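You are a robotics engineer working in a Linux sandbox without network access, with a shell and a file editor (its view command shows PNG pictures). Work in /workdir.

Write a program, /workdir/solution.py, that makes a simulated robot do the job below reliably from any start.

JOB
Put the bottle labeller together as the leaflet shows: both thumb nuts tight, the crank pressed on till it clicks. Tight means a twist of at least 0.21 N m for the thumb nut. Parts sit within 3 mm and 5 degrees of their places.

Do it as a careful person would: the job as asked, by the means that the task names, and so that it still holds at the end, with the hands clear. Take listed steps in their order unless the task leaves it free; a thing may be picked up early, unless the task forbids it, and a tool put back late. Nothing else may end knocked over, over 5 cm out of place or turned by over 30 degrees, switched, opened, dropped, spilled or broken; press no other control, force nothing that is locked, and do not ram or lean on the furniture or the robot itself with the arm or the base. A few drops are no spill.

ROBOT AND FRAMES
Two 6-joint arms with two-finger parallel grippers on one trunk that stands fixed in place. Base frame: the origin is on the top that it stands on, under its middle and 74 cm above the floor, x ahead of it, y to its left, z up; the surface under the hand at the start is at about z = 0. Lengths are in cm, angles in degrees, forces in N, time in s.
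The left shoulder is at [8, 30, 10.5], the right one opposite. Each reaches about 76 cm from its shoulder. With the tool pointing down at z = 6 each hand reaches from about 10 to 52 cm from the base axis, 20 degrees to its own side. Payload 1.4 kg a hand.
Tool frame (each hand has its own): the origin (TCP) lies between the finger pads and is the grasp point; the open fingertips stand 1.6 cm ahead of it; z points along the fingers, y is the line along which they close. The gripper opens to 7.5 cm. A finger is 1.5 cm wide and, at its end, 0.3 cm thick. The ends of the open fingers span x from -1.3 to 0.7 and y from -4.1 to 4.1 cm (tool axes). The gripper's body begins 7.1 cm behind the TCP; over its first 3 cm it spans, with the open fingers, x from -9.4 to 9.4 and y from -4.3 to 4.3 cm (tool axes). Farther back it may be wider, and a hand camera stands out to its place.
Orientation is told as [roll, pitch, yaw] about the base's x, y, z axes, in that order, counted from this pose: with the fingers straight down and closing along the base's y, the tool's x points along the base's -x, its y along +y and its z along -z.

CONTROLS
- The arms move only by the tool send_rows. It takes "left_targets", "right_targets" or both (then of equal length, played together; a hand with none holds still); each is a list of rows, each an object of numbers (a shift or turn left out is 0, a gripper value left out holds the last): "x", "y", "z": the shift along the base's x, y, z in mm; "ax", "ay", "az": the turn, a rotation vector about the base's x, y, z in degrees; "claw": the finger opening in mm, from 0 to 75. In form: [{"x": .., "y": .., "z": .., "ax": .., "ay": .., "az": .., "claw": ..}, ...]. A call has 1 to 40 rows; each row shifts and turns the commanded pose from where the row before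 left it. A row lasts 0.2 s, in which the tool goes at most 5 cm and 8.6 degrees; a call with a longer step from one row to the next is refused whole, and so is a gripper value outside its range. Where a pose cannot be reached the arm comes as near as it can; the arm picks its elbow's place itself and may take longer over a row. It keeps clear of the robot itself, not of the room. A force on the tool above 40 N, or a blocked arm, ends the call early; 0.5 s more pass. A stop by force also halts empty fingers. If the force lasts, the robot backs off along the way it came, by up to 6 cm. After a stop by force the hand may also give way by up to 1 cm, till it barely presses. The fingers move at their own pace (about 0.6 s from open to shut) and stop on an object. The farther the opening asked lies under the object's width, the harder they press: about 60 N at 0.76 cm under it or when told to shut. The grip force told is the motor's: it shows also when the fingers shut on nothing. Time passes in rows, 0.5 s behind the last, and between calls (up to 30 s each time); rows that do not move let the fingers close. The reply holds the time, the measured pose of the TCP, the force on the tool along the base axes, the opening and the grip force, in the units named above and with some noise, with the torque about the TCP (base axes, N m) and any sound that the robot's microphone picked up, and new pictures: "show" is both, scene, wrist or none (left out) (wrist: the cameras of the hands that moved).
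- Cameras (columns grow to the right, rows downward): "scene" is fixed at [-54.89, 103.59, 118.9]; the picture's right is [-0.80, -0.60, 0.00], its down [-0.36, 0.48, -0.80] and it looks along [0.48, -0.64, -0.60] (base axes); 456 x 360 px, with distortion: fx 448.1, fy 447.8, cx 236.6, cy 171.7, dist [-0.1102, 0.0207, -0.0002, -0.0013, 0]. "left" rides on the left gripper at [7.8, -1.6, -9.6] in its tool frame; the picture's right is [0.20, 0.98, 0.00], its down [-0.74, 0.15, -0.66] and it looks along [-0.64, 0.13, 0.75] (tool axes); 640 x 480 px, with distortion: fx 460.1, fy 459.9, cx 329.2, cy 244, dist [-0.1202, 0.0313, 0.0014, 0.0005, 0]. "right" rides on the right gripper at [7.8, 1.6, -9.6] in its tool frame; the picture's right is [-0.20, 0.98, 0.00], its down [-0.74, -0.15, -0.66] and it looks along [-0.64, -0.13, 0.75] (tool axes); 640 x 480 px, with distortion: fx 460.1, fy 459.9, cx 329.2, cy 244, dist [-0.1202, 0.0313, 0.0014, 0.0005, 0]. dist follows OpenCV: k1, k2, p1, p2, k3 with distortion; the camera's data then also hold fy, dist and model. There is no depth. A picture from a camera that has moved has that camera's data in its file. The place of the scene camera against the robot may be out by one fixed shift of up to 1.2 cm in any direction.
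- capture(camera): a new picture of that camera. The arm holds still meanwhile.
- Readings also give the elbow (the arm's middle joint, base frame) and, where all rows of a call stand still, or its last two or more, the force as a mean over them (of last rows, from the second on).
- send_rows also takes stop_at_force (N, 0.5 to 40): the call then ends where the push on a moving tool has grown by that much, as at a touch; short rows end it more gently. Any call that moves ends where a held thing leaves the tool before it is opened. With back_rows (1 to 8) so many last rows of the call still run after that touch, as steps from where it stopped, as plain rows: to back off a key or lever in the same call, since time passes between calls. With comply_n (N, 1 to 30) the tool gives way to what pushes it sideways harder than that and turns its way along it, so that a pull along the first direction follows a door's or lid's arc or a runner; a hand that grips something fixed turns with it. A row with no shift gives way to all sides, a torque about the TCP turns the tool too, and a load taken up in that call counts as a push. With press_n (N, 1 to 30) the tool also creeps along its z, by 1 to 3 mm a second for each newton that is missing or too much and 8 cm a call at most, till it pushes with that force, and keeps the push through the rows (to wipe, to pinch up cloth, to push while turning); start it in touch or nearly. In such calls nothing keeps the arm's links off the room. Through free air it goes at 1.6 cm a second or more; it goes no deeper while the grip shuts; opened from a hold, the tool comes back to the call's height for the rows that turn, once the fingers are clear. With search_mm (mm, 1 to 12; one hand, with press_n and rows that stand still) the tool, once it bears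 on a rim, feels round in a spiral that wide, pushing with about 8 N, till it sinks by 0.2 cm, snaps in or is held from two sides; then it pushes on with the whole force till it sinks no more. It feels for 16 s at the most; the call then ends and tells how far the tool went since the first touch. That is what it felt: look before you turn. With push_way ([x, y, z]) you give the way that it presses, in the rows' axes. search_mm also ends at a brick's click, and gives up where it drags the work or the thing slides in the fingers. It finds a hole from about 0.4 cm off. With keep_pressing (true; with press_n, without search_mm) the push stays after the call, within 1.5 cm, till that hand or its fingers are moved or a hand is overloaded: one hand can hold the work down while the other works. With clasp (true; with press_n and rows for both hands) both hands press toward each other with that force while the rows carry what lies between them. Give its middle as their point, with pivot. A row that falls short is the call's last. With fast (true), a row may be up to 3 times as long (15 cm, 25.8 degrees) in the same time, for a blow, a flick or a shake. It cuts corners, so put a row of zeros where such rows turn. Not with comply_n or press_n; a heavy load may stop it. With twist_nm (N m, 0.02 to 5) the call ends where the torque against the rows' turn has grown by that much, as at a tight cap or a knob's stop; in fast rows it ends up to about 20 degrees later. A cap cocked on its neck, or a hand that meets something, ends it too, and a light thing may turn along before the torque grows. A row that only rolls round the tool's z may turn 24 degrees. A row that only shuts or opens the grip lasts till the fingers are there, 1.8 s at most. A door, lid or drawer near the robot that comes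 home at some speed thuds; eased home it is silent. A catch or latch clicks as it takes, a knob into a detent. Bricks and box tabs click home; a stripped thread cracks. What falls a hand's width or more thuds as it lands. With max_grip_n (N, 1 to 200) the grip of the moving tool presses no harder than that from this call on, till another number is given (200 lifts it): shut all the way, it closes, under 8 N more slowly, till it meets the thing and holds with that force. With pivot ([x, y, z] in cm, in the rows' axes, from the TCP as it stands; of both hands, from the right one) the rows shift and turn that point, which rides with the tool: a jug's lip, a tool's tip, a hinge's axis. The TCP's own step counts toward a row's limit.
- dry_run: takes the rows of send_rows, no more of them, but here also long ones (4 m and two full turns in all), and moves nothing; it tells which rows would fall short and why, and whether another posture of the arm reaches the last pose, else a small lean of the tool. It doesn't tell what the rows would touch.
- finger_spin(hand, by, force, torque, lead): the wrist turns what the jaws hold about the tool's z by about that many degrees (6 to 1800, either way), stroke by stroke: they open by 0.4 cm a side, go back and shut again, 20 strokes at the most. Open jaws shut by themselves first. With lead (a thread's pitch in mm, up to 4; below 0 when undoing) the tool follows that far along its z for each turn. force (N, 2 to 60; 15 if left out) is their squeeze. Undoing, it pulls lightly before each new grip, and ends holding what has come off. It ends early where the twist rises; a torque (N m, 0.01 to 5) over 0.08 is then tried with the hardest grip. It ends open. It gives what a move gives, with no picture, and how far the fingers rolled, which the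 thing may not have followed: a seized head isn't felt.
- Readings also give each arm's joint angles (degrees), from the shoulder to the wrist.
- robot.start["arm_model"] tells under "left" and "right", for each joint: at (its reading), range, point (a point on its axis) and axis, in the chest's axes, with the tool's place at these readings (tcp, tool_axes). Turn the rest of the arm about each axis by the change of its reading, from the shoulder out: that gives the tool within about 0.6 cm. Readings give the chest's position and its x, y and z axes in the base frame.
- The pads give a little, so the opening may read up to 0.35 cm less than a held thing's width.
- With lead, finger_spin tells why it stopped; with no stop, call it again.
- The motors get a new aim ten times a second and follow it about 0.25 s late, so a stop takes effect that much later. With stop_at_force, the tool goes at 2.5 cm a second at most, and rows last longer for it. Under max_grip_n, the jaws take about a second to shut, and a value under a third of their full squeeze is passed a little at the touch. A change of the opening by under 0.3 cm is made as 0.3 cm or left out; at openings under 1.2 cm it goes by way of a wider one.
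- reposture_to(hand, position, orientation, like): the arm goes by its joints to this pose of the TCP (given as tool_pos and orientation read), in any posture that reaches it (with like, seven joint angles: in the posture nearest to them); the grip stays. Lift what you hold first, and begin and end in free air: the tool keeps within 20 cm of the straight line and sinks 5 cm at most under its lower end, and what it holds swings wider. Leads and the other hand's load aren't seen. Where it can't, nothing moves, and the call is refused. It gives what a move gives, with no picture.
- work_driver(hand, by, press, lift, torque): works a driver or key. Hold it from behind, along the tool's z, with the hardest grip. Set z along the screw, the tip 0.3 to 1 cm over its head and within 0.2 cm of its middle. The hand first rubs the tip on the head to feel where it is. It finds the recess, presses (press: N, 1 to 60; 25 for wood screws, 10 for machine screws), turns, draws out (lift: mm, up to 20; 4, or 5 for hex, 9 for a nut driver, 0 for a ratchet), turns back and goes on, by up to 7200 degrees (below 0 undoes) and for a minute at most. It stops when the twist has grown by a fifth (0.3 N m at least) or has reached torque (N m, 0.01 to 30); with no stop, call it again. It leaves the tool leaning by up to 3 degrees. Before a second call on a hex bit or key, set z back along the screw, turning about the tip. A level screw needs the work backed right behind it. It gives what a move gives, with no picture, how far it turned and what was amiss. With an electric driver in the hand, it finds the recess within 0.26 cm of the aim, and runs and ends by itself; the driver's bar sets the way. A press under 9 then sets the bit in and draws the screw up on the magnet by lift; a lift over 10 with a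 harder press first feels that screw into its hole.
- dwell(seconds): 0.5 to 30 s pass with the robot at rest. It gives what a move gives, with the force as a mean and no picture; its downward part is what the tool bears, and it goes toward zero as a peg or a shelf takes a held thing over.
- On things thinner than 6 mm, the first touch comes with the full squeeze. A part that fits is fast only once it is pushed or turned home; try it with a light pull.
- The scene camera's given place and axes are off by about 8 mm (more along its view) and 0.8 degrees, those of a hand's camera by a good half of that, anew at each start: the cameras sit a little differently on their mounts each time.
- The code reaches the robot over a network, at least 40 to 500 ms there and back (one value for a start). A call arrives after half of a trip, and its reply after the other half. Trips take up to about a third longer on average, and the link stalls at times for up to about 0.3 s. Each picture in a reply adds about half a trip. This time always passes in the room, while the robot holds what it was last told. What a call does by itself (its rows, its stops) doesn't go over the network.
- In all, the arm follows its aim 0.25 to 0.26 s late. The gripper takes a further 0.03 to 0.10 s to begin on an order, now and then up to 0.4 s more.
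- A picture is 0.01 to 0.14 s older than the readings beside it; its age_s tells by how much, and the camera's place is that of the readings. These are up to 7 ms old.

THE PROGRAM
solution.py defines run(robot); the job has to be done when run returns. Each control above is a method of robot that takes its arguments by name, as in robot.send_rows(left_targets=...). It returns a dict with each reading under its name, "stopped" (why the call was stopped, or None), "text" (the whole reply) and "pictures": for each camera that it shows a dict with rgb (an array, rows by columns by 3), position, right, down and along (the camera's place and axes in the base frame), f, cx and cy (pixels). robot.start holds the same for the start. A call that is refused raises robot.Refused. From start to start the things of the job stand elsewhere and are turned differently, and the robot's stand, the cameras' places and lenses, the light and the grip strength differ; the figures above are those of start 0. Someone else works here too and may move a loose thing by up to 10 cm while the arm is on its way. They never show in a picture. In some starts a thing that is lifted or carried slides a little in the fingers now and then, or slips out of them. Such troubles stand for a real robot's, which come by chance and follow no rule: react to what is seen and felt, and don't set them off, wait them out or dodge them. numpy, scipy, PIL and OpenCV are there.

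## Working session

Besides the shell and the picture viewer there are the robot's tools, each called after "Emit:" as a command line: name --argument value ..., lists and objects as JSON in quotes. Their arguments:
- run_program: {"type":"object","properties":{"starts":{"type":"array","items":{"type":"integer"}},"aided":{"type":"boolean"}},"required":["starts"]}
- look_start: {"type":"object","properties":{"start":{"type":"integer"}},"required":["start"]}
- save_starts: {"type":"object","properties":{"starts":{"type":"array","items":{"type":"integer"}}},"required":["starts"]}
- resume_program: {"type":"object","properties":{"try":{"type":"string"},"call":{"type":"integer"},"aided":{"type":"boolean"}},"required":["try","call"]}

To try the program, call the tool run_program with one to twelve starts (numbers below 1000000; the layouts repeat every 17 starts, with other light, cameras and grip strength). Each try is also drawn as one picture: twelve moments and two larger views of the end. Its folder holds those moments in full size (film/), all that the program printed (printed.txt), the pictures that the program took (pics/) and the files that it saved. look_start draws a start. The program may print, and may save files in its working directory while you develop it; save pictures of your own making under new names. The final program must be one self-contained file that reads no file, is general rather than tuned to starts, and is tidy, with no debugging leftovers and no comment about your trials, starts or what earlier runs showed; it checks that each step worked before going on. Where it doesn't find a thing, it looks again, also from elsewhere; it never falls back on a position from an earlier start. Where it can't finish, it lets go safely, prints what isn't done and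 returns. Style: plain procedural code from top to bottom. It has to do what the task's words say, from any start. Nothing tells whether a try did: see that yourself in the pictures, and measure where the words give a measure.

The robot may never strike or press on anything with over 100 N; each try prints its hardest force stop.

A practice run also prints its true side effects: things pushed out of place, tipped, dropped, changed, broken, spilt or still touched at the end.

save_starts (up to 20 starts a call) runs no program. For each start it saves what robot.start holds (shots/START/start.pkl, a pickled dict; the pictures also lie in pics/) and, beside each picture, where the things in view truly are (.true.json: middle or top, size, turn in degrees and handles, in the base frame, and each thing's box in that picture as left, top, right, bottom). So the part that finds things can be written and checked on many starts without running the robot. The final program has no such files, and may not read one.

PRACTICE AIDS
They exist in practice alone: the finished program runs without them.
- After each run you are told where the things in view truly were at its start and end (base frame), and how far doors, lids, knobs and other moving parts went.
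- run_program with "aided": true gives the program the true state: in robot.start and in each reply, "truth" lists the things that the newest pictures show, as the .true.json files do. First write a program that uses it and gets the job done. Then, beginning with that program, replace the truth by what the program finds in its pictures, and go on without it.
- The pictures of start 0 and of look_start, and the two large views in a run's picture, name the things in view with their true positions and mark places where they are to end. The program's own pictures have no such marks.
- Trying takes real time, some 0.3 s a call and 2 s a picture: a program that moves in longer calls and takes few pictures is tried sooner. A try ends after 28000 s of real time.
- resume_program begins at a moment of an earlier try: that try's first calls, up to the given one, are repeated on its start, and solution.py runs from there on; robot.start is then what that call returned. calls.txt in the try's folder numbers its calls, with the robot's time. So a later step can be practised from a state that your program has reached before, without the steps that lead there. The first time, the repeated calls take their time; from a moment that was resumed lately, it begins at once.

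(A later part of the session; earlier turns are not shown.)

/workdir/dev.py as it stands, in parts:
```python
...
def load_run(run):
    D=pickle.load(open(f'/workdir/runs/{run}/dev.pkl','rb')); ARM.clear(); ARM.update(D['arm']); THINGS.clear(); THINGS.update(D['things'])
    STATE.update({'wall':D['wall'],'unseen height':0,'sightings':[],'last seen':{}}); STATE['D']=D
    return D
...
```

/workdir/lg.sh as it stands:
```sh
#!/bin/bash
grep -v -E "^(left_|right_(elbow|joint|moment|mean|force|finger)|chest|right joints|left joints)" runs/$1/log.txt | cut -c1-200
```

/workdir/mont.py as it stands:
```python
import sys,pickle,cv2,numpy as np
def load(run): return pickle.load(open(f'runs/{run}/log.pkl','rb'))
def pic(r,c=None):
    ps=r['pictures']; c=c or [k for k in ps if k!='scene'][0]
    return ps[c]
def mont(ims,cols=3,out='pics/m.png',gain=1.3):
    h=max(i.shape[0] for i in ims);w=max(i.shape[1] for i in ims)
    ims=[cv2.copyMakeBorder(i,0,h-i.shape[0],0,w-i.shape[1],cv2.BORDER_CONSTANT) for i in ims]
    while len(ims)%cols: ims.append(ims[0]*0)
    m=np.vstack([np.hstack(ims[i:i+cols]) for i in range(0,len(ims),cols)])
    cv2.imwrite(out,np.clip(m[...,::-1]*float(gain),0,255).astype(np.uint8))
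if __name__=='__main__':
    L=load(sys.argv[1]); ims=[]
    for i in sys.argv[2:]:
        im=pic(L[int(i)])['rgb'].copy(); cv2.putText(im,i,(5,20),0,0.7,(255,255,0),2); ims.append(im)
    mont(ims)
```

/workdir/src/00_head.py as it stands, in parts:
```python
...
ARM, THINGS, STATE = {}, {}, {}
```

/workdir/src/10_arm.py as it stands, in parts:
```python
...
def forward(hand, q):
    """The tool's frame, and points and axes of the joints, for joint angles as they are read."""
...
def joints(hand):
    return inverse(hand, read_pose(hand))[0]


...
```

```bash
cd /workdir && ls runs runs/010_start14 && ./lg.sh 010_start14 | head -330
```

```text
runs:
002_start1
003_start0
004_start0
005_start0
005_start15
005_start5
005_start9
006_start3
007_start14
007_start8
007_start9
008_start14
008_start16
008_start9
009_start14
010_start14

runs/010_start14:
calls.txt
dev.pkl
film
film.png
log.txt
pics
printed.txt
solution.py
  57    132 found reel plate score=0.72 at=[44.49 20.13 1.90]
  57    132 found label reel score=0.74 at=[25.77 25.45 3.30]
  57    132 found reel cover score=0.78 at=[37.30 7.79 1.92]
  57    132 found thumb nut 1 score=0.79 at=[28.60 11.12 1.48]
  57    132 found press roller score=0.59 at=[45.15 -50.29 3.18]
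  57    132 found bridge bar score=0.63 at=[25.13 -42.53 1.93]
  57    132 found thumb nut 2 score=0.67 at=[49.46 9.62 0.62]
  57    132 found peel plate score=0.57 at=[41.53 -53.76 3.59]
  57    132 found winding spool score=0.57 at=[43.98 -41.47 3.42]
  57    132 found crank score=0.61 at=[33.43 -45.05 1.81]
  57    132 found guide roller 1 score=0.67 at=[32.94 -54.98 3.34]
  57    132 found guide roller 2 score=0.65 at=[25.96 -55.82 3.40]
  57    132 survey  missing=[]
  63    177 plan reel plate hand=left final=True costs=[0.27 0.29 1.95] tilts=[36.32 36.00] at=[44.60 20.09 1.86]
  68    187 take reel plate score=0.59 moved=[1.5 -0.9 1.2 0.1 0.2 0.0] pic30
  75    195 closed reel plate width=3.58 off=[-0.16 0.00 -0.11] force=35.90
  80    203 load reel plate share=0.74 count=281 moved=[-0.6 0.1 0.9 -0.1 0.3 0.0] pic31
  80    203 deck deck share=0.69 count=354 moved=[1.2 -2.3 1.6 -0.2 -0.2 0.2] pic31
  83    205 load reel plate share=0.73 count=281 moved=[-0.1 -0.0 0.2 -0.0 -0.1 0.0] pic32
  83    205 deck deck share=0.67 count=348 moved=[1.8 -2.3 1.9 -0.3 -0.2 0.2] pic32
  83    205 over reel plate miss=[0.2 0.2 -3.6 -0.3 -0.2 0.1]
  84    206 over reel plate miss=[0.2 0.2 -3.6 -0.3 -0.2 0.1]
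  85    206 over reel plate miss=[0.3 0.6 -1.6 -0.2 -0.2 0.1]
  86    207 over reel plate miss=[0.2 -0.4 -0.3 -0.3 -0.2 0.0]
  87    208 lower  height=7.43 sag=0.09 miss=[0.2 -0.1 -74.3 -0.2 -0.2 0.0] force=[2.20 -2.10 0.10]
  88    209 lower  height=6.99 sag=0.26 miss=[0.0 0.0 -69.9 -0.1 -0.1 0.0] force=[1.40 -1.60 -0.40]
  89    210 lower  height=6.70 sag=0.27 miss=[0.7 -0.1 -67.0 -0.1 -0.1 0.1] force=[1.60 -1.80 0.20]
  90    211 lower  height=6.32 sag=0.18 miss=[0.6 -0.7 -63.2 -0.2 -0.2 0.0] force=[1.00 -1.30 -0.50]
  91    212 lower  height=5.88 sag=0.34 miss=[0.4 -0.1 -58.8 0.0 0.0 0.0] force=[0.80 -0.30 -0.60]
  92    213 lower  height=5.56 sag=0.32 miss=[0.5 -0.1 -55.6 0.0 0.0 0.0] force=[0.90 -0.70 0.50]
  93    214 lower  height=5.42 sag=0.48 miss=[-0.2 0.3 -54.2 0.2 0.1 0.1] force=[0.70 -0.50 0.50]
  94    215 lower  height=5.26 sag=0.61 miss=[0.2 0.6 -52.6 0.2 0.1 0.1] force=[0.50 -1.00 -0.20]
  95    215 look reel plate  pic33
  97    219 wiggle  radius=0.20 went=[-0.3 0.3 -1.8 0.1 -0.1 0.1] sag=0.24
  98    222 wiggle  radius=0.32 went=[0.4 -0.3 0.6 -0.2 -0.2 0.0] sag=0.48
  99    225 wiggle  radius=0.45 went=[0.4 -0.3 0.8 -0.2 -0.3 0.1] sag=0.50
 100    228 wiggle  radius=0.60 went=[-0.0 0.1 -2.6 0.3 0.3 -0.1] sag=0.17
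 102    229 lower  height=4.44 sag=0.19 miss=[-0.2 -0.3 -44.4 -0.0 -0.1 -0.0] force=[1.20 -1.80 -0.80]
 103    230 lower  height=4.01 sag=0.35 miss=[0.2 0.3 -40.1 0.1 0.1 0.1] force=[1.60 -0.90 1.20]
 104    231 lower  height=3.83 sag=0.47 miss=[0.0 0.2 -38.3 0.3 0.1 0.0] force=[0.50 -1.40 0.30]
 105    232 lower  height=3.62 sag=0.57 miss=[0.2 0.4 -36.2 0.3 0.1 0.0] force=[1.20 -1.00 0.10]
 106    232 look reel plate  pic34
 108    236 wiggle  radius=0.20 went=[-0.3 -0.5 -0.9 -0.1 -0.1 0.0] sag=0.33
 109    239 wiggle  radius=0.32 went=[0.5 -0.7 0.5 -0.2 -0.1 0.1] sag=0.47
 110    242 wiggle  radius=0.45 went=[0.1 -0.7 1.1 -0.0 -0.1 -0.1] sag=0.53
 111    245 wiggle  radius=0.60 went=[-0.1 -0.3 -3.5 0.1 0.2 -0.3] sag=0.07
 113    247 lower  height=2.98 sag=0.36 miss=[-0.2 0.5 -29.8 0.3 0.0 0.3] force=[1.40 -1.20 0.30]
 114    248 lower  height=2.80 sag=0.47 miss=[0.1 0.7 -28.0 0.4 0.1 0.3] force=[0.80 -0.60 -0.40]
 115    248 lower  height=2.64 sag=0.61 miss=[0.2 0.9 -26.4 0.5 0.2 0.3] force=[1.10 -1.30 -0.20]
 116    248 look reel plate  pic35
 118    252 wiggle  radius=0.20 went=[0.1 -0.4 0.2 -0.1 -0.0 0.0] sag=0.43
 119    255 wiggle  radius=0.32 went=[0.4 -0.6 0.2 -0.1 -0.0 0.0] sag=0.43
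 120    258 wiggle  radius=0.45 went=[0.5 -0.4 0.3 0.2 -0.0 0.1] sag=0.44
 121    261 wiggle  radius=0.60 went=[-0.1 -0.3 -0.7 0.3 0.3 -0.1] sag=0.35
 121    261 trouble reel plate text=the reel plate did not go onto its place | None
 125    270 load reel plate share=0.76 count=282 moved=[-0.3 0.0 1.2 0.2 -0.6 -0.1] pic36
 129    274 lower  height=0.16 sag=0.10 miss=[-0.7 0.1 -1.6 -0.0 -0.0 -0.1] force=[-0.30 -0.10 -0.30]
 130    275 lower  height=0.04 sag=0.37 miss=[-1.8 2.6 -0.4 0.4 0.2 -0.2] force=[-0.30 1.10 4.20]
 131    276 lower  height=0.05 sag=0.67 miss=[-0.8 3.8 -0.5 0.7 0.1 0.0] force=[0.60 0.40 2.90]
 141    304 plan reel plate hand=right final=True costs=[0.69 1.08 0.00] tilts=[0.26 0.26] at=[18.06 -7.94 1.21]
 147    318 take reel plate score=0.74 moved=[1.1 1.3 -1.4 0.1 0.2 -0.0] pic40
 154    326 closed reel plate width=3.58 off=[0.03 0.00 -0.11] force=36.10
 159    333 load reel plate share=0.64 count=275 moved=[0.2 -0.2 0.2 -0.1 0.1 0.0] pic41
 159    333 deck deck share=0.57 count=250 moved=[0.5 -1.6 -0.0 0.1 -0.1 -0.3] pic41
 162    335 load reel plate share=0.65 count=275 moved=[-0.0 -0.0 -0.0 -0.1 0.0 0.0] pic42
 162    335 deck deck share=0.57 count=255 moved=[0.5 -1.9 -0.1 0.0 -0.1 -0.2] pic42
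 162    335 over reel plate miss=[-0.2 -0.1 -7.5 0.1 -0.2 0.1]
 163    336 over reel plate miss=[-0.1 -0.3 -7.1 0.1 -0.2 -0.0]
 164    337 over reel plate miss=[0.2 0.2 -3.3 0.1 -0.3 -0.0]
 165    337 over reel plate miss=[0.2 0.4 -3.2 0.1 -0.3 -0.0]
 166    339 lower  height=7.62 sag=-0.00 miss=[0.5 1.0 -76.2 0.1 -0.2 0.1] force=[1.30 1.70 0.20]
 167    340 lower  height=6.98 sag=-0.04 miss=[-0.2 1.0 -69.8 0.1 -0.0 -0.0] force=[2.00 1.40 -0.10]
 168    341 lower  height=6.38 sag=-0.04 miss=[-0.1 1.0 -63.8 -0.1 0.0 -0.0] force=[0.70 0.80 -0.70]
 169    342 lower  height=5.87 sag=0.05 miss=[-0.2 0.8 -58.7 -0.1 0.1 -0.0] force=[1.50 1.20 -0.90]
 170    343 lower  height=5.33 sag=0.11 miss=[0.1 0.9 -53.3 -0.2 0.1 -0.0] force=[0.80 1.60 0.60]
 171    344 lower  height=4.90 sag=0.28 miss=[-0.5 0.6 -49.0 -0.2 0.3 -0.0] force=[-0.30 -0.40 -0.40]
 172    345 lower  height=4.75 sag=0.43 miss=[-0.6 0.3 -47.5 -0.4 0.4 -0.0] force=[1.10 0.70 -0.60]
 173    346 lower  height=4.38 sag=0.36 miss=[-0.3 0.5 -43.8 -0.4 0.4 -0.0] force=[0.80 1.10 0.20]
 174    347 lower  height=4.09 sag=0.37 miss=[-0.3 0.7 -40.9 -0.4 0.5 -0.0] force=[0.40 0.20 1.00]
 175    347 lower  height=3.83 sag=0.41 miss=[-0.1 0.4 -38.3 -0.4 0.6 -0.0] force=[1.10 0.80 0.50]
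 176    348 lower  height=3.64 sag=0.52 miss=[-0.7 0.2 -36.4 -0.5 0.6 0.0] force=[0.00 0.20 -0.70]
 177    349 lower  height=3.39 sag=0.57 miss=[-0.4 0.6 -33.9 -0.5 0.6 0.0] force=[0.80 0.10 0.90]
 178    349 look reel plate  pic43
 180    353 wiggle  radius=0.20 went=[-0.2 0.0 -1.1 -0.0 -0.0 0.0] sag=0.29
 181    356 wiggle  radius=0.32 went=[0.1 0.4 -0.8 0.2 0.1 0.1] sag=0.32
 182    359 wiggle  radius=0.45 went=[-0.2 0.7 -0.4 0.3 0.3 0.1] sag=0.36
 183    362 wiggle  radius=0.60 went=[-0.6 1.0 -0.2 0.4 0.5 0.3] sag=0.38
 183    362 trouble reel plate text=the reel plate did not go onto its place | None
 186    369 load reel plate share=0.65 count=275 moved=[0.1 -0.0 -0.1 -0.1 0.1 0.0] pic44
 190    373 lower  height=0.17 sag=0.11 miss=[-0.5 -0.6 -1.7 -0.2 0.1 -0.1] force=[-1.00 -0.10 0.10]
 191    374 lower  height=-0.02 sag=0.32 miss=[-1.0 -0.7 0.2 -0.2 0.1 -0.0] force=[0.80 -0.30 2.80]
 192    375 lower  height=-0.04 sag=0.59 miss=[-0.7 -1.0 0.4 -0.2 0.1 -0.0] force=[0.00 -0.40 4.30]
 204    399 plan reel plate hand=right final=True costs=[0.68 1.08 0.00] tilts=[0.26 0.26] at=[17.94 -7.88 1.12]
 210    412 take reel plate score=0.73 moved=[0.8 1.5 -0.8 0.0 0.0 0.0] pic48
 217    420 closed reel plate width=3.58 off=[0.00 0.00 -0.06] force=35.30
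 222    430 load reel plate share=0.64 count=274 moved=[-1.0 -0.2 -0.3 -0.1 0.0 0.0] pic49
 222    430 deck deck share=0.58 count=245 moved=[0.3 -1.4 -0.7 0.0 -0.0 -0.2] pic49
 225    431 load reel plate share=0.64 count=274 moved=[-0.0 -0.0 -0.0 -0.0 0.0 0.0] pic50
 225    431 deck deck share=0.58 count=248 moved=[0.4 -2.2 -0.4 0.0 -0.1 -0.3] pic50
 225    431 over reel plate miss=[0.5 -0.5 -8.0 0.0 -0.1 -0.1]
 226    432 over reel plate miss=[0.0 -0.3 -5.5 0.1 -0.2 -0.1]
 227    433 over reel plate miss=[0.2 -0.1 -5.2 0.2 -0.3 0.0]
 228    434 over reel plate miss=[-0.0 -0.3 -0.0 0.1 -0.2 0.0]
 229    435 lower  height=7.42 sag=0.12 miss=[-0.6 -0.5 -74.2 0.0 -0.1 0.0] force=[1.10 0.10 0.10]
 230    436 lower  height=6.73 sag=0.03 miss=[-0.0 -0.2 -67.3 0.1 -0.2 0.0] force=[1.70 -0.40 -0.60]
 231    437 lower  height=6.24 sag=0.14 miss=[-0.5 -0.4 -62.4 0.0 -0.0 0.0] force=[1.20 1.00 -0.40]
 232    438 lower  height=5.70 sag=0.20 miss=[-0.1 -0.2 -57.0 0.0 -0.1 0.0] force=[0.90 1.00 0.80]
 233    439 lower  height=5.16 sag=0.25 miss=[-0.9 -0.2 -51.6 -0.0 0.1 0.0] force=[-0.40 1.20 0.60]
 234    440 lower  height=4.79 sag=0.18 miss=[0.1 -0.8 -47.9 -0.0 0.1 -0.1] force=[2.10 0.10 0.00]
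 235    441 lower  height=4.34 sag=0.33 miss=[-0.0 -0.6 -43.4 -0.0 0.2 -0.1] force=[1.10 0.40 0.90]
 236    442 lower  height=4.08 sag=0.38 miss=[-0.2 -0.7 -40.8 -0.2 0.2 -0.0] force=[1.10 0.60 1.00]
 237    443 lower  height=3.84 sag=0.44 miss=[-0.5 -0.7 -38.4 -0.2 0.3 -0.0] force=[-0.60 0.30 0.20]
 238    444 lower  height=3.58 sag=0.48 miss=[-0.6 -0.2 -35.8 -0.2 0.3 -0.0] force=[0.20 -0.40 -0.20]
 239    444 lower  height=3.31 sag=0.51 miss=[-0.7 -0.6 -33.1 -0.2 0.3 -0.0] force=[-0.10 -0.60 0.10]
 240    445 lower  height=2.93 sag=0.43 miss=[-0.9 -0.6 -29.3 -0.2 0.2 -0.0] force=[0.20 0.30 0.10]
 241    446 lower  height=2.62 sag=0.42 miss=[-0.6 -0.6 -26.2 -0.0 0.2 -0.1] force=[0.20 -0.40 0.40]
 242    447 lower  height=2.25 sag=0.35 miss=[-0.6 -0.3 -22.5 -0.0 0.2 0.0] force=[0.00 0.20 1.00]
 243    447 lower  height=2.05 sag=0.45 miss=[-1.0 -0.2 -20.5 -0.2 0.2 0.1] force=[0.40 0.50 0.90]
 244    448 lower  height=1.76 sag=0.46 miss=[-1.0 -0.5 -17.6 -0.2 0.2 -0.0] force=[-0.60 0.10 0.70]
 245    449 lower  height=1.44 sag=0.44 miss=[-1.0 -0.4 -14.4 -0.2 0.2 -0.0] force=[0.00 0.30 0.10]
 246    450 lower  height=1.16 sag=0.45 miss=[-0.7 -0.2 -11.6 -0.2 0.3 -0.0] force=[-0.20 0.50 0.10]
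 247    450 lower  height=0.78 sag=0.38 miss=[-0.4 -0.7 -7.8 -0.0 0.2 -0.1] force=[-0.10 -0.10 0.20]
 248    451 lower  height=0.48 sag=0.37 miss=[-0.8 -0.2 -4.8 -0.2 0.2 -0.0] force=[-0.30 0.50 0.00]
 249    452 lower  height=0.19 sag=0.38 miss=[-0.8 0.0 -1.9 -0.2 0.2 -0.0] force=[-0.20 -0.30 0.80]
 250    453 lower  height=-0.00 sag=0.49 miss=[-0.9 -0.3 0.0 -0.2 0.2 -0.0] force=[0.10 -0.20 1.60]
 251    454 lower  height=-0.02 sag=0.77 miss=[-0.7 -0.6 0.2 -0.2 0.2 -0.0] force=[0.10 -0.80 3.60]
 255    458 look reel plate  pic51
 263    480 plan label reel hand=left final=True costs=[0.25 0.26 0.63] tilts=[30.00 30.00] at=[25.82 25.44 3.22]
 267    488 take label reel score=0.62 moved=[0.5 0.5 0.7 0.6 0.0 -0.0] pic55
 274    496 closed label reel width=5.71 off=[-0.10 -0.00 -0.14] force=16.50
 279    505 load label reel share=0.69 count=272 moved=[-1.6 0.2 1.9 -0.4 -1.4 0.2] pic56
 279    505 deck deck share=0.72 count=404 moved=[0.8 -1.1 0.5 -0.2 -0.1 0.1] pic56
 282    506 load label reel share=0.71 count=272 moved=[-0.2 0.0 0.3 -0.1 0.0 0.1] pic57
 282    506 deck deck share=0.72 count=417 moved=[1.4 -0.9 1.3 -0.2 -0.1 0.2] pic57
 282    506 over label reel miss=[0.4 -0.0 -6.4 -0.3 0.4 0.1]
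 283    507 over label reel miss=[0.5 0.2 -5.9 -0.2 0.2 0.1]
 284    508 over label reel miss=[0.1 -0.2 -5.9 -0.2 0.2 0.1]
 285    509 over label reel miss=[0.3 0.5 -5.1 -0.0 0.1 0.2]
 286    510 over label reel miss=[0.3 0.6 -0.1 -0.1 -0.2 0.2]
 287    511 lower  height=6.57 sag=-0.33 miss=[1.2 -0.4 -65.7 -0.5 -0.5 0.2] force=[1.00 -2.00 0.30]
 288    512 lower  height=6.07 sag=-0.24 miss=[0.5 0.3 -60.7 -0.4 -0.4 0.1] force=[0.40 -1.10 0.30]
 289    513 lower  height=5.30 sag=-0.41 miss=[0.7 0.5 -53.0 -0.5 -0.5 0.2] force=[0.90 -1.30 0.30]
 290    514 lower  height=4.66 sag=-0.44 miss=[0.2 -0.0 -46.6 -0.6 -0.6 0.1] force=[1.10 -1.20 -0.10]
 291    515 lower  height=4.03 sag=-0.48 miss=[0.1 0.7 -40.3 -0.5 -0.6 0.2] force=[0.90 -1.30 0.40]
 292    516 lower  height=3.43 sag=-0.47 miss=[0.1 0.2 -34.3 -0.6 -0.6 0.1] force=[1.50 -1.20 -0.20]
 293    517 lower  height=2.72 sag=-0.58 miss=[0.4 -0.1 -27.2 -0.6 -0.6 0.1] force=[1.50 -2.60 0.20]
 294    518 lower  height=2.06 sag=-0.65 miss=[0.5 -0.7 -20.6 -0.7 -0.7 0.1] force=[1.70 -0.50 0.70]
 295    519 lower  height=1.60 sag=-0.51 miss=[-0.1 0.5 -16.0 -0.4 -0.6 0.1] force=[1.40 -2.10 -0.50]
 296    520 lower  height=1.11 sag=-0.40 miss=[-0.2 0.7 -11.1 -0.3 -0.4 0.0] force=[1.10 -0.30 -1.20]
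 297    522 lower  height=0.58 sag=-0.33 miss=[-0.7 0.6 -5.8 -0.2 -0.3 0.1] force=[1.20 -1.80 0.40]
 298    523 lower  height=0.13 sag=-0.18 miss=[-0.9 0.6 -1.3 -0.1 -0.3 0.1] force=[1.00 -1.10 0.50]
 299    524 lower  height=-0.05 sag=0.23 miss=[-1.6 2.3 0.5 0.2 0.1 0.1] force=[0.70 -0.40 3.20]
 300    525 lower  height=-0.07 sag=0.81 miss=[-1.6 2.3 0.7 0.3 0.1 0.1] force=[0.10 -1.00 3.80]
 304    529 look label reel  pic58
 310    545 plan reel cover hand=right final=True costs=[0.36 0.38 1.70] tilts=[24.00 24.00] at=[37.35 7.89 1.95]
 316    563 take reel cover score=0.68 moved=[-0.5 0.8 1.2 0.7 -0.6 0.0] pic62
 323    570 closed reel cover width=2.48 off=[-0.08 -0.00 -0.13] force=35.60
 328    577 load reel cover share=0.72 count=227 moved=[-0.6 -0.0 -0.1 -0.3 -1.1 0.1] pic63
 328    577 deck deck share=0.46 count=60 moved=[1.2 0.6 0.1 -0.0 -0.0 -0.0] pic63
 331    579 load reel cover share=0.73 count=228 moved=[-0.0 -0.0 0.0 -0.0 -0.1 0.0] pic64
 331    579 deck deck share=0.63 count=50 moved=[1.4 -1.6 0.1 0.0 -0.0 -0.1] pic64
 331    579 over reel cover miss=[1.1 -2.0 -6.0 -0.1 -0.0 -0.0]
 332    580 over reel cover miss=[0.3 -1.1 -5.9 -0.1 -0.1 -0.0]
 333    580 over reel cover miss=[-0.1 -0.8 -5.9 -0.0 0.1 -0.0]
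 334    581 over reel cover miss=[-1.1 -0.8 -4.0 -0.1 0.2 -0.0]
 335    582 over reel cover miss=[0.3 0.0 0.2 0.1 -0.1 -0.0]
 336    583 lower  height=3.05 sag=0.08 miss=[-0.2 0.1 -30.5 0.0 -0.0 -0.0] force=[1.20 0.70 0.00]
 337    584 lower  height=2.53 sag=0.16 miss=[-0.0 -0.1 -25.3 -0.0 0.1 -0.1] force=[-0.20 0.30 0.30]
 338    585 lower  height=1.99 sag=0.22 miss=[-0.2 0.2 -19.9 -0.0 0.1 -0.0] force=[0.10 0.00 1.50]
 339    586 lower  height=1.41 sag=0.23 miss=[-0.4 -1.4 -14.1 -0.2 0.3 -0.2] force=[0.60 -0.20 0.00]
 340    588 lower  height=0.88 sag=0.30 miss=[-0.5 -1.2 -8.8 -0.4 0.3 -0.1] force=[-0.10 0.40 0.50]
 341    588 lower  height=0.63 sag=0.35 miss=[-0.7 -0.9 -6.3 -0.4 0.3 -0.1] force=[1.10 0.60 0.50]
 342    590 lower  height=0.28 sag=0.30 miss=[-0.7 -0.8 -2.8 -0.3 0.2 -0.1] force=[-1.40 0.30 -0.10]
 343    590 lower  height=0.07 sag=0.39 miss=[-1.0 -0.9 -0.7 -0.4 0.3 -0.1] force=[-0.20 0.30 2.60]
 344    591 lower  height=0.04 sag=0.66 miss=[-1.4 -1.0 -0.4 -0.4 0.3 -0.1] force=[-1.50 -0.70 4.40]
 348    595 look reel cover  pic65
 355    615 plan thumb nut 1 hand=left final=False costs=[0.86 1.12 0.00] tilts=[0.26 0.26] at=[28.64 10.99 1.55]
 360    626 take thumb nut 1 score=0.64 moved=[1.3 -0.0 0.2 -0.2 0.0 0.0] pic69
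 367    634 closed thumb nut 1 width=2.86 off=[-0.03 -0.00 -0.13] force=34.50
 370    638 load thumb nut 1 share=0.37 count=61 moved=[-0.2 -0.1 0.1 0.0 0.3 -0.0] pic70
 374    642 lower  height=0.27 sag=-0.02 miss=[-0.2 0.6 -2.7 0.3 0.0 -0.1] force=[0.90 1.00 0.30]
 375    643 lower  height=0.13 sag=0.24 miss=[-0.1 0.3 -1.3 0.2 0.1 -0.1] force=[0.10 -0.20 2.70]
 376    644 lower  height=0.11 sag=0.62 miss=[0.1 0.4 -1.1 0.3 0.0 -0.1] force=[-0.30 0.40 6.30]
 387    675 plan thumb nut 1 hand=right final=True costs=[0.43 0.55 0.00] tilts=[0.26 0.26] at=[19.88 -7.83 0.97]
 392    681 take thumb nut 1 score=0.39 moved=[0.8 1.4 -0.2 0.0 -0.0 0.0] pic74
 399    688 closed thumb nut 1 width=2.85 off=[0.01 0.00 -0.08] force=35.70
 404    695 load thumb nut 1 share=0.52 count=65 moved=[0.3 0.3 0.6 0.0 -1.2 0.0] pic75
 404    695 deck deck share=0.61 count=364 moved=[-0.2 -0.1 -0.4 -0.0 -0.1 0.1] pic75
 407    697 load thumb nut 1 share=0.54 count=64 moved=[-0.1 0.0 0.0 0.0 -0.3 0.0] pic76
 407    697 deck deck share=0.62 count=331 moved=[0.2 -1.3 0.0 -0.1 -0.1 -0.2] pic76
 407    697 over thumb nut 1 miss=[0.9 -2.1 -3.7 0.7 -0.4 0.0]
 408    698 over thumb nut 1 miss=[0.9 -1.2 -3.8 0.7 -0.5 -0.1]
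 409    699 over thumb nut 1 miss=[-0.1 -0.1 -2.1 0.1 -0.2 0.1]
 410    700 over thumb nut 1 miss=[-0.3 -0.1 -1.4 0.1 -0.2 0.1]
 411    700 lower  height=1.22 sag=0.08 miss=[-0.8 -1.7 -12.2 -0.2 0.2 -0.0] force=[3.60 1.70 -0.10]
 412    702 lower  height=1.01 sag=0.27 miss=[-0.7 -1.1 -10.1 -0.1 0.1 -0.0] force=[1.80 1.10 1.50]
 413    703 lower  height=1.00 sag=0.56 miss=[-0.6 -1.3 -10.0 -0.2 0.3 -0.0] force=[3.00 1.20 5.60]
 414    703 look thumb nut 1  pic77
 416    706 wiggle  radius=0.20 went=[0.1 -0.0 0.1 0.2 -0.3 0.1] sag=0.40
 417    709 wiggle  radius=0.32 went=[0.0 0.1 -0.2 0.3 -0.3 0.2] sag=0.38
 418    712 wiggle  radius=0.45 went=[-0.2 0.4 -0.1 0.4 -0.1 0.2] sag=0.39
 419    715 wiggle  radius=0.60 went=[-1.0 1.2 0.1 0.5 0.0 0.4] sag=0.40
 419    715 trouble thumb nut 1 text=the thumb nut 1 did not go onto its place | None
 422    720 load thumb nut 1 share=0.56 count=64 moved=[0.4 0.2 0.7 -0.0 0.6 -0.0] pic78
 426    724 lower  height=0.24 sag=-0.05 miss=[-0.5 -0.2 -2.4 -0.0 0.5 -0.1] force=[0.60 -0.40 0.70]
 427    726 lower  height=0.15 sag=0.26 miss=[-0.6 -0.6 -1.5 -0.0 0.5 -0.1] force=[1.00 -0.80 4.00]
 428    726 lower  height=0.14 sag=0.54 miss=[-0.8 -0.6 -1.4 -0.1 0.6 -0.1] force=[1.70 -0.40 6.70]
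 429    727 lower  height=0.12 sag=0.82 miss=[-0.4 -0.9 -1.2 -0.3 0.5 -0.2] force=[1.40 -1.00 10.00]
 441    750 plan thumb nut 1 hand=right final=True costs=[0.69 0.55 0.00] tilts=[0.26 0.26] at=[20.20 -8.11 0.80]
 446    761 take thumb nut 1 score=0.53 moved=[-0.7 0.9 -1.1 0.1 0.1 0.0] pic82
 453    769 closed thumb nut 1 width=2.83 off=[-0.03 0.00 -0.02] force=35.90
 458    776 load thumb nut 1 share=0.61 count=62 moved=[-0.1 -0.2 0.1 -0.0 0.2 0.0] pic83
 458    776 deck deck share=0.61 count=358 moved=[0.2 -1.5 -0.1 0.0 -0.0 -0.2] pic83
 461    777 load thumb nut 1 share=0.62 count=62 moved=[-0.1 -0.0 0.2 0.0 -0.1 -0.0] pic84
 461    777 deck deck share=0.61 count=345 moved=[0.1 -1.6 -0.1 -0.1 -0.1 -0.1] pic84
 461    777 over thumb nut 1 miss=[0.2 -0.1 -6.4 -0.0 -0.3 -0.1]
 462    778 over thumb nut 1 miss=[0.2 -0.1 -6.3 -0.0 -0.3 -0.1]
 463    779 over thumb nut 1 miss=[-0.1 0.2 -5.1 -0.0 -0.3 -0.1]
 464    780 over thumb nut 1 miss=[-0.6 1.1 -1.4 0.3 -0.2 0.5]
 465    781 over thumb nut 1 miss=[-0.3 0.2 -0.1 0.3 -0.2 0.1]
 466    782 lower  height=1.23 sag=0.22 miss=[-1.1 -0.1 -12.3 0.1 -0.0 0.1] force=[-0.40 0.40 0.90]
 467    782 lower  height=0.75 sag=0.13 miss=[-0.3 -0.4 -7.5 -0.1 -0.2 0.2] force=[0.90 -0.10 1.30]
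 468    784 lower  height=0.72 sag=0.50 miss=[-0.0 -1.0 -7.2 -0.1 -0.2 0.1] force=[2.50 0.90 4.40]
 469    784 lower  height=0.69 sag=0.78 miss=[-0.0 -1.1 -6.9 -0.2 0.1 0.1] force=[2.30 1.10 5.30]
 470    785 range thumb nut 1 first=-232.00 last=8.00 height=0.71
 471    787 stroke thumb nut 1 ran=True stopped=None height=0.71 true=0.72 twist=0.01 width=2.86 lag=[1.6 -3.3 8.9 -36.9 19.1 40.3]
 476    797 nut thumb nut 1 z=0.82 pic85
 478    809 stroke thumb nut 1 ran=True stopped=None height=0.63 true=0.54 twist=0.08 width=2.88 lag=[3.2 -5.9 8.9 -25.9 58.7 71.9]
 483    819 nut thumb nut 1 z=0.77 pic86
 485 ! {'stopped': 'stopped in row 31 (right hand): the torque grew by the amount asked; the commanded pose is now the measured one', 'stopped in row 31 (right hand)': 'the torque grew by the amount a
 485    833 stroke thumb nut 1 ran=False stopped=stopped in row 31 (right hand): the torque grew by the amount asked; the commanded pose is now the measured one height=0.54 true=0.50 twist=-0.02 width
 487    836 tighten thumb nut 1 twist=0.05 turned=-0.70 lag=[0.1 -2.3 3.0 -9.3 0.4 46.9]
 488    836 tighten thumb nut 1 twist=0.04 turned=-1.29 lag=[0.4 -4.2 5.6 -21.5 2.4 60.2]
 489    837 tighten thumb nut 1 twist=0.03 turned=-2.10 lag=[0.4 -3.7 4.9 -24.1 8.8 26.1]
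 490    838 tighten thumb nut 1 twist=0.05 turned=-0.71 lag=[2.7 -2.4 2.8 -4.1 12.6 84.2]
 490    838 trouble thumb nut 1 text=the right hand cannot reach that far | None
 491 ! {'stopped': 'stopped in row 17 (right hand): the held thing left the tool; the commanded pose is now the measured one', 'stopped in row 17 (right hand)': 'the held thing left the tool; the comm
```

```bash
cd /workdir && cat t20.py; cat > t23.py <<'E'
from dev import *
import sys
D=load_run(sys.argv[1]); L=D['log']
a,b=int(sys.argv[2]),int(sys.argv[3]); h=sys.argv[4]
for i,e in enumerate(L):
    if a<=e['n']<=b and e['control']!='capture':
        STATE['reply']=e['reply']; q=joints(h); aim=L[i+1]['aim'][h]
        T,P,A=forward(h,q); F=np.array(e['reply'][h+'_force']); M=np.array(e['reply'][h+'_moment'])
        tau=np.array([A[j]@(np.cross((T[:3,3]-P[j])/100,F)+M) for j in range(6)])
        print(e['n'],len(e['args'].get(h+'_targets',[])),'z%.2f'%T[2,3],'lag',np.degrees(aim-q),'tau',tau,'F',F,'M',M, 'dz %.2f'%(T[2,3]-forward(h,aim)[0][2,3]))
E
python t23.py 010_start14 80 135 left; python t23.py 010_start14 222 254 right
```

```text
from dev import *
import sys
D=load_run(sys.argv[1]); L=D['log']
# friction study: aim (after call) vs measured joints
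for h in ('left','right'):
    rows=[]; prev=None
    for a,b in zip(L[:-1],L[1:]):
        if a['control']=='send_rows' and h+'_targets' in a['args'] and not a['reply']['stopped'] and 'press_n' not in a['args']:
            STATE['reply']=a['reply']; q=joints(h); aim=b['aim'][h]
            if prev is not None: rows.append((a['n'],len(a['args'][h+'_targets']),aim,q,aim-prev[0],q-prev[1]))
            prev=(aim,q)
        elif a['control']=='finger_spin' or 'press_n' in a['args'] or a['reply'].get('stopped'):
            if h=='right': break
    print(h,len(rows))
    for r in rows[:400]:
        if (h=='left' and 86<r[0]<122) or (h=='right' and 244<r[0]<280): print(r[0],r[1],'daim',np.degrees(r[4]),'dq',np.degrees(r[5]),'lag',np.degrees(r[2]-r[3]))
81 1 z11.54 lag [-0.1  -0.65  1.06 -1.47  0.36 -0.03] tau [-0.11  0.3   0.36  0.21  0.05  0.01] F [-0.5  0.3 -0.6] M [ 0.02  0.03 -0.02] dz -0.11
82 1 z11.27 lag [-0.12 -0.76  0.35 -0.72  0.33 -0.03] tau [-0.15  0.18 -0.1  -0.17  0.05 -0.02] F [ 0.4 -1.  -0.3] M [0.03 0.02 0.01] dz -0.51
84 1 z11.27 lag [-0.07 -0.97  0.85 -1.21  0.37 -0.04] tau [-0.09 -0.04 -0.39 -0.34  0.01 -0.05] F [ 0.8 -1.4  0.2] M [0.04 0.01 0.05] dz -0.45
85 1 z11.06 lag [-0.03 -1.11  0.75 -1.04  0.32 -0.06] tau [ 0.21 -0.11 -0.01  0.06 -0.09  0.05] F [0.2 0.5 0.3] M [ 0.04  0.   -0.02] dz -0.60
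86 1 z10.94 lag [-0.06 -1.24  0.88 -1.27  0.31 -0.05] tau [-0.1   0.14 -0.37 -0.41  0.03 -0.  ] F [ 1.2 -1.7 -0.2] M [ 0.04  0.02 -0.01] dz -0.66
87 2 z10.43 lag [-0.03 -1.21  0.99 -1.33  0.34 -0.03] tau [ 0.14  0.   -0.71 -0.65 -0.05  0.01] F [ 2.2 -2.1  0.1] M [ 0.04  0.03 -0.01] dz -0.57
88 2 z9.99 lag [-0.03 -1.13  1.22 -1.52  0.35 -0.03] tau [ 0.04  0.19 -0.36 -0.43 -0.05 -0.01] F [ 1.4 -1.6 -0.4] M [ 0.04 -0.01  0.03] dz -0.41
89 2 z9.70 lag [ 0.01 -1.01  1.06 -1.48  0.32 -0.08] tau [ 0.01 -0.12 -0.67 -0.57 -0.02  0.02] F [ 1.6 -1.8  0.2] M [ 0.01 -0.02 -0.02] dz -0.40
90 2 z9.32 lag [-0.03 -1.02  0.93 -1.44  0.34 -0.03] tau [-0.01  0.26 -0.18 -0.27 -0.01 -0.03] F [ 1.  -1.3 -0.5] M [0.05 0.03 0.03] dz -0.48
91 3 z8.87 lag [ 0.   -0.85  0.91 -1.3   0.38 -0.02] tau [ 0.2   0.28  0.03 -0.1  -0.06  0.01] F [ 0.8 -0.3 -0.6] M [0.01 0.02 0.  ] dz -0.33
92 1 z8.55 lag [ 0.02 -0.84  0.85 -1.25  0.39  0.  ] tau [ 0.1  -0.23 -0.43 -0.28 -0.05  0.02] F [ 0.9 -0.7  0.5] M [ 0.03  0.   -0.01] dz -0.36
93 2 z8.40 lag [-0.06 -0.79  1.05 -1.29  0.27 -0.08] tau [ 0.08 -0.23 -0.37 -0.22 -0.05  0.04] F [ 0.7 -0.5  0.5] M [ 0.03 -0.01 -0.02] dz -0.21
94 2 z8.24 lag [ 0.   -0.73  1.29 -1.58  0.3  -0.03] tau [-0.12  0.15 -0.13 -0.15  0.   -0.  ] F [ 0.5 -1.  -0.2] M [0.09 0.02 0.01] dz -0.07
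96 1 z8.26 lag [-0.03 -0.76  0.88 -1.15  0.34  0.03] tau [ 0.07  0.03 -0.07 -0.08 -0.05  0.  ] F [ 0.3 -0.2 -0.1] M [ 0.01 -0.03  0.02] dz -0.26
97 12 z8.08 lag [ 0.02 -0.71  0.4  -0.73  0.46  0.07] tau [ 0.67  0.18 -0.29 -0.35 -0.25  0.07] F [ 2.2 -0.4 -0.5] M [ 0.01 -0.02  0.  ] dz -0.44
98 12 z8.31 lag [-0.04 -0.58  0.63 -0.78  0.36  0.  ] tau [ 0.   -0.12 -0.24 -0.14 -0.   -0.01] F [ 0.4 -0.5  0.3] M [0.02 0.02 0.01] dz -0.21
99 12 z8.33 lag [ 0.02 -0.59  0.69 -0.84  0.49  0.05] tau [-0.53  0.09  0.02 -0.03  0.18 -0.05] F [-0.7 -0.9 -0.2] M [0.01 0.   0.  ] dz -0.19
100 12 z8.02 lag [-0.07 -1.16  1.05 -1.32  0.23 -0.07] tau [-0.14 -0.06 -0.48 -0.36  0.03  0.01] F [ 1.  -1.6  0.2] M [ 0.08  0.03 -0.01] dz -0.50
101 1 z7.89 lag [-0.09 -1.17  0.8  -1.17  0.27  0.  ] tau [-0.26 -0.02 -0.53 -0.46  0.12 -0.04] F [ 1. -2.  0.] M [ 0.01  0.05 -0.01] dz -0.63
102 2 z7.44 lag [-0.08 -1.07  0.92 -1.19  0.34  0.08] tau [-0.13  0.29 -0.31 -0.42  0.07 -0.02] F [ 1.2 -1.8 -0.8] M [-0.02  0.02 -0.01] dz -0.48
103 2 z7.00 lag [ 0.01 -0.89  0.96 -1.2   0.36  0.06] tau [ 0.32 -0.53 -0.79 -0.42 -0.12  0.  ] F [ 1.6 -0.9  1.2] M [0.06 0.05 0.02] dz -0.33
104 2 z6.82 lag [-0.05 -0.74  0.98 -1.27  0.29  0.1 ] tau [-0.24 -0.17 -0.47 -0.33  0.07 -0.03] F [ 0.5 -1.4  0.3] M [0.02 0.   0.01] dz -0.21
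105 2 z6.61 lag [-0.01 -0.63  0.98 -1.28  0.32  0.12] tau [ 0.11 -0.07 -0.43 -0.33 -0.06  0.04] F [ 1.2 -1.   0.1] M [ 0.04  0.   -0.02] dz -0.12
107 1 z6.63 lag [-0.09 -0.67  0.71 -0.97  0.28  0.05] tau [ 0.04  0.45  0.34  0.09 -0.04  0.05] F [ 0.1  0.1 -1. ] M [ 0.02 -0.03 -0.03] dz -0.26
108 12 z6.54 lag [-0.01 -0.67  0.47 -0.62  0.33  0.12] tau [ 0.14  0.63  0.65  0.27 -0.08  0.03] F [-0.3  0.8 -1.4] M [-0.01 -0.05  0.  ] dz -0.35
109 12 z6.67 lag [-0.06 -0.68  0.75 -0.8   0.37  0.15] tau [-0.09  0.11  0.09  0.01  0.02 -0.01] F [-0.2 -0.1 -0.3] M [-0.01 -0.03  0.01] dz -0.22
110 12 z6.74 lag [-0.02 -0.68  0.95 -1.1   0.32 -0.06] tau [-0.12 -0.04 -0.67 -0.55  0.04 -0.03] F [ 1.5 -2.2  0. ] M [0.04 0.04 0.01] dz -0.15
111 12 z6.29 lag [-0.12 -1.01  0.49 -0.59  0.04 -0.13] tau [-0.15  0.39 -0.44 -0.53  0.07 -0.04] F [ 1.7 -2.5 -1. ] M [0.03 0.06 0.  ] dz -0.60
112 1 z6.29 lag [-0.07 -1.    0.48 -0.6   0.17  0.03] tau [-0.02  0.58  0.49  0.16 -0.    0.01] F [-0.2  0.2 -1.3] M [-0.01 -0.02 -0.01] dz -0.61
113 2 z5.98 lag [-0.11 -0.82  0.84 -1.04  0.21  0.08] tau [ 0.15 -0.16 -0.55 -0.38 -0.07  0.01] F [ 1.4 -1.2  0.3] M [0.06 0.02 0.01] dz -0.32
114 2 z5.79 lag [-0.06 -0.69  0.87 -1.1   0.25  0.12] tau [ 0.13  0.2  -0.08 -0.12 -0.07  0.01] F [ 0.8 -0.6 -0.4] M [0.07 0.02 0.02] dz -0.21
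115 1 z5.62 lag [-0.02 -0.47  0.77 -1.03  0.28  0.14] tau [ 0.01  0.02 -0.41 -0.36 -0.05  0.01] F [ 1.1 -1.3 -0.2] M [ 0.04 -0.03  0.01] dz -0.08
117 1 z5.63 lag [-0.06 -0.56  0.44 -0.6   0.26  0.1 ] tau [ 0.08  0.49  0.3   0.04 -0.06  0.03] F [ 0.3 -0.1 -1.1] M [ 0.03 -0.03  0.  ] dz -0.28
118 12 z5.65 lag [-0.06 -0.54  0.42 -0.5   0.23  0.18] tau [ 0.06  0.27  0.22  0.07 -0.05 -0.01] F [ 0.   0.1 -0.6] M [ 0.01 -0.02  0.03] dz -0.26
119 12 z5.65 lag [-0.07 -0.62  0.54 -0.53  0.22  0.17] tau [-0.07  0.2   0.6   0.42 -0.    0.02] F [-1.3  1.3 -0.3] M [ 0.   -0.04  0.  ] dz -0.26
120 12 z5.66 lag [ 0.01 -0.79  0.89 -0.95  0.49  0.17] tau [ 0.04 -0.05 -0.42 -0.3  -0.   -0.02] F [ 1.1 -1.2  0.1] M [0.05 0.06 0.01] dz -0.25
121 12 z5.58 lag [-0.05 -0.96  1.07 -1.22  0.18  0.05] tau [ 0.33 -0.25 -0.77 -0.56 -0.17  0.08] F [ 2.1 -1.3  0.3] M [ 0.04 -0.05 -0.03] dz -0.33
122 0 z5.53 lag [-0.12 -0.99  1.   -1.12  0.14 -0.01] tau [ 0.04  0.   -0.23 -0.17 -0.02  0.  ] F [ 0.7 -0.7  0. ] M [0.04 0.03 0.  ] dz -0.38
123 11 z11.22 lag [-0.03 -1.49  0.12 -0.35  0.19  0.01] tau [-0.31  0.49  0.5   0.2   0.08  0.  ] F [-0.9  0.1 -1.2] M [-0.02 -0.06 -0.01] dz -1.17
124 20 z4.54 lag [-0.11  0.34  0.44 -0.92  0.35  0.06] tau [-0.22  0.04  0.46  0.42  0.08 -0.1 ] F [-1.1  1.2  0.4] M [0.09 0.01 0.02] dz 0.32
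126 3 z3.36 lag [-0.13  0.27  0.26 -0.8   0.35  0.09] tau [ 0.23 -0.01 -0.08 -0.03 -0.08 -0.01] F [0.6 0.  0.1] M [0.03 0.03 0.02] dz 0.19
127 1 z3.02 lag [-0.16  0.31  0.5  -0.98  0.39  0.21] tau [ 0.07 -0.04 -0.5  -0.37 -0.02  0.01] F [ 0.7 -1.6 -0.2] M [0.01 0.02 0.03] dz 0.32
128 2 z2.17 lag [-0.16  0.21  0.31 -0.73  0.36  0.15] tau [-0.08 -0.38 -0.33 -0.04  0.07 -0.04] F [-0.2 -0.2  1.2] M [0.05 0.01 0.02] dz 0.19
129 2 z1.87 lag [-0.24  0.26  0.49 -0.95  0.36  0.16] tau [-0.13  0.16  0.16  0.08 -0.   -0.01] F [-0.3 -0.1 -0.3] M [ 0.07 -0.02 -0.01] dz 0.28
130 2 z1.73 lag [-0.22  0.29  0.99 -1.06  0.41  0.24] tau [ 0.02 -1.23 -0.66  0.17  0.12 -0.08] F [-0.3  1.1  4.2] M [ 0.17  0.04 -0.01] dz 0.53
131 1 z1.73 lag [-0.14  0.64  1.16 -1.26  0.13  0.23] tau [ 0.25 -0.84 -0.62  0.02 -0.01 -0.04] F [0.6 0.4 2.9] M [ 0.18  0.06 -0.02] dz 0.83
132 2 z1.75 lag [-0.18  0.09  0.48 -0.    0.16  0.3 ] tau [-0.15 -0.39 -0.19  0.08  0.1  -0.05] F [-0.5  0.2  1.4] M [0.08 0.01 0.  ] dz 0.28
133 3 z1.75 lag [-0.12  0.09  0.48 -0.02  0.14  0.25] tau [ 0.14 -0.15  0.18  0.21 -0.05 -0.03] F [-0.1  1.2  0.7] M [ 0.01 -0.02  0.02] dz 0.28
134 5 z3.62 lag [-0.17 -0.95 -0.52  0.64  0.21  0.  ] tau [-0.17  0.07  0.05 -0.04  0.06  0.01] F [-0.4 -0.2 -0.4] M [-0.06 -0.03  0.  ] dz -0.81
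135 38 z26.58 lag [ 0.37 -0.32 -0.53  0.35 -0.21  0.31] tau [-0.03  0.08  0.26  0.16  0.01 -0.01] F [-0.3 -0.4 -0.8] M [ 0.02 -0.01  0.01] dz -0.34
223 1 z12.85 lag [ 0.23  0.54  0.05 -0.11 -0.09  0.17] tau [-0.13  0.11  0.25  0.2   0.1  -0.03] F [-0.3 -0.7 -0.2] M [-0.04  0.04  0.01] dz 0.35
224 1 z12.61 lag [ 0.25  0.41  0.32 -0.45 -0.09  0.19] tau [ 0.21 -0.14 -0.    0.13 -0.07 -0.  ] F [-0.6  0.3  0.5] M [-0.06  0.02 -0.02] dz 0.38
226 1 z12.36 lag [ 0.21  0.17  0.44 -0.52 -0.14  0.19] tau [-0.27 -0.   -0.55 -0.52  0.06  0.08] F [2.2 0.7 0.2] M [0.   0.03 0.02] dz 0.29
227 1 z12.32 lag [ 0.19 -0.03  0.75 -0.86 -0.13  0.11] tau [-0.15  0.02 -0.18 -0.18  0.03  0.07] F [0.8 0.2 0. ] M [ 0.    0.01 -0.03] dz 0.30
228 1 z11.81 lag [ 0.14 -0.13  0.11 -0.19 -0.15  0.04] tau [ 0.09  0.33  0.02 -0.2  -0.01  0.05] F [ 0.6  0.8 -0.9] M [-0.01 -0.01 -0.02] dz -0.05
229 2 z11.33 lag [ 0.19 -0.15  0.38 -0.32 -0.08  0.08] tau [-0.23  0.   -0.24 -0.21  0.09  0.06] F [1.1 0.1 0.1] M [-0.03  0.02 -0.01] dz 0.07
230 3 z10.64 lag [ 0.16 -0.12  0.16 -0.26 -0.15  0.06] tau [-0.48  0.21 -0.16 -0.3   0.25  0.04] F [ 1.7 -0.4 -0.6] M [-0.02 -0.02  0.03] dz -0.02
231 2 z10.15 lag [ 0.19  0.02  0.2  -0.22 -0.11  0.08] tau [ 0.03  0.18 -0.24 -0.31 -0.03  0.06] F [ 1.2  1.  -0.4] M [-0.02  0.04  0.  ] dz 0.09
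232 3 z9.61 lag [ 0.19  0.02  0.33 -0.45 -0.08  0.08] tau [ 0.14 -0.3  -0.55 -0.32 -0.09  0.01] F [0.9 1.  0.8] M [-0.01 -0.01  0.04] dz 0.15
233 2 z9.07 lag [ 0.23  0.08  0.39 -0.37 -0.13  0.11] tau [ 0.43 -0.22 -0.23 -0.07 -0.25  0.02] F [-0.4  1.2  0.6] M [ 0.02  0.01 -0.02] dz 0.21
234 2 z8.70 lag [ 0.08  0.2   0.07 -0.17 -0.13  0.06] tau [-0.47  0.01 -0.46 -0.41  0.15  0.11] F [2.1 0.1 0. ] M [-0.01  0.04 -0.02] dz 0.14
235 2 z8.25 lag [ 0.11  0.33  0.23 -0.37 -0.16  0.09] tau [-0.1  -0.31 -0.52 -0.25 -0.02  0.02] F [1.1 0.4 0.9] M [-0.01  0.04  0.03] dz 0.29
236 1 z8.00 lag [ 0.13  0.43  0.19 -0.3  -0.09  0.11] tau [-0.07 -0.35 -0.58 -0.28 -0.04  0.06] F [1.1 0.6 1. ] M [-0.02  0.03  0.  ] dz 0.34
237 1 z7.76 lag [ 0.15  0.48  0.25 -0.32 -0.12  0.12] tau [ 0.22 -0.06  0.05  0.09 -0.12 -0.01] F [-0.6  0.3  0.2] M [ 0.01  0.01 -0.01] dz 0.40
238 1 z7.50 lag [ 0.23  0.54  0.27 -0.4  -0.11  0.2 ] tau [-0.19  0.11  0.1   0.05  0.1   0.02] F [ 0.2 -0.4 -0.2] M [-0.03  0.03 -0.02] dz 0.44
239 1 z7.23 lag [ 0.17  0.51  0.38 -0.47 -0.11  0.14] tau [-0.16 -0.01  0.09  0.1   0.05 -0.01] F [-0.1 -0.6  0.1] M [0.01 0.02 0.  ] dz 0.47
240 1 z6.85 lag [ 0.2   0.36  0.4  -0.44 -0.09  0.18] tau [ 0.06 -0.04 -0.11 -0.07 -0.07  0.  ] F [0.2 0.3 0.1] M [0.03 0.03 0.01] dz 0.39
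241 1 z6.54 lag [ 0.14  0.3   0.48 -0.58 -0.16  0.12] tau [-0.18 -0.07 -0.03  0.07  0.06  0.02] F [ 0.2 -0.4  0.4] M [-0.04  0.06 -0.01] dz 0.38
242 1 z6.17 lag [ 0.18  0.32  0.29 -0.41 -0.16  0.06] tau [ 0.04 -0.34 -0.28 -0.03 -0.06  0.02] F [0.  0.2 1. ] M [-0.02  0.01 -0.02] dz 0.30
243 1 z5.97 lag [ 0.27  0.42  0.36 -0.46 -0.09  0.14] tau [ 0.1  -0.31 -0.38 -0.13 -0.1  -0.01] F [0.4 0.5 0.9] M [0.   0.04 0.04] dz 0.40
244 1 z5.68 lag [ 0.23  0.4   0.41 -0.5  -0.09  0.2 ] tau [ 0.17 -0.22 -0.04  0.11 -0.08 -0.02] F [-0.6  0.1  0.7] M [-0.02  0.    0.  ] dz 0.41
245 1 z5.36 lag [ 0.24  0.4   0.36 -0.45 -0.09  0.22] tau [ 0.12 -0.03 -0.06 -0.03 -0.01 -0.03] F [0.  0.3 0.1] M [-0.04 -0.01  0.03] dz 0.39
246 1 z5.08 lag [ 0.24  0.58  0.17 -0.33 -0.11  0.21] tau [ 0.17  0.01  0.01  0.03 -0.08  0.03] F [-0.2  0.5  0.1] M [-0.04  0.04 -0.03] dz 0.41
247 1 z4.70 lag [ 0.11  0.34  0.33 -0.47 -0.16  0.09] tau [-0.02 -0.03  0.02  0.06 -0.02  0.01] F [-0.1 -0.1  0.2] M [ 0.    0.04 -0.01] dz 0.33
248 2 z4.40 lag [ 0.26  0.43  0.18 -0.29 -0.09  0.24] tau [ 0.2   0.01  0.02  0.02 -0.09  0.01] F [-0.3  0.5  0. ] M [-0.01  0.01 -0.02] dz 0.33
249 1 z4.11 lag [ 0.29  0.48  0.13 -0.3  -0.08  0.26] tau [-0.05 -0.26 -0.11  0.06  0.03 -0.01] F [-0.2 -0.3  0.8] M [-0.04 -0.02  0.  ] dz 0.34
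250 1 z3.92 lag [ 0.25  0.51  0.36 -0.55 -0.09  0.23] tau [-0.07 -0.43 -0.27  0.11 -0.05 -0.  ] F [ 0.1 -0.2  1.6] M [-0.06  0.13  0.01] dz 0.45
251 1 z3.90 lag [ 0.2   0.7   0.75 -1.14 -0.09  0.17] tau [-0.22 -1.05 -0.64  0.2  -0.03 -0.03] F [ 0.1 -0.8  3.6] M [-0.12  0.17  0.04] dz 0.73
252 3 z3.94 lag [ 0.27  0.37 -0.17  0.12 -0.09  0.14] tau [ 0.13  0.1   0.59  0.44 -0.02 -0.05] F [-1.8 -0.8  0. ] M [ 0.   -0.03 -0.04] dz 0.15
253 3 z3.95 lag [ 0.23  0.11  0.25 -0.26 -0.13  0.21] tau [ 0.28 -0.06  0.15  0.14 -0.1  -0.03] F [-1.   0.2  0.2] M [ 0.   -0.04 -0.01] dz 0.16
254 5 z6.16 lag [ 0.31 -1.02  0.02  0.18 -0.08  0.23] tau [ 0.25  0.83  0.69  0.08 -0.04 -0.01] F [-0.6  0.4 -2.4] M [ 0.06 -0.01 -0.01] dz -0.63
```

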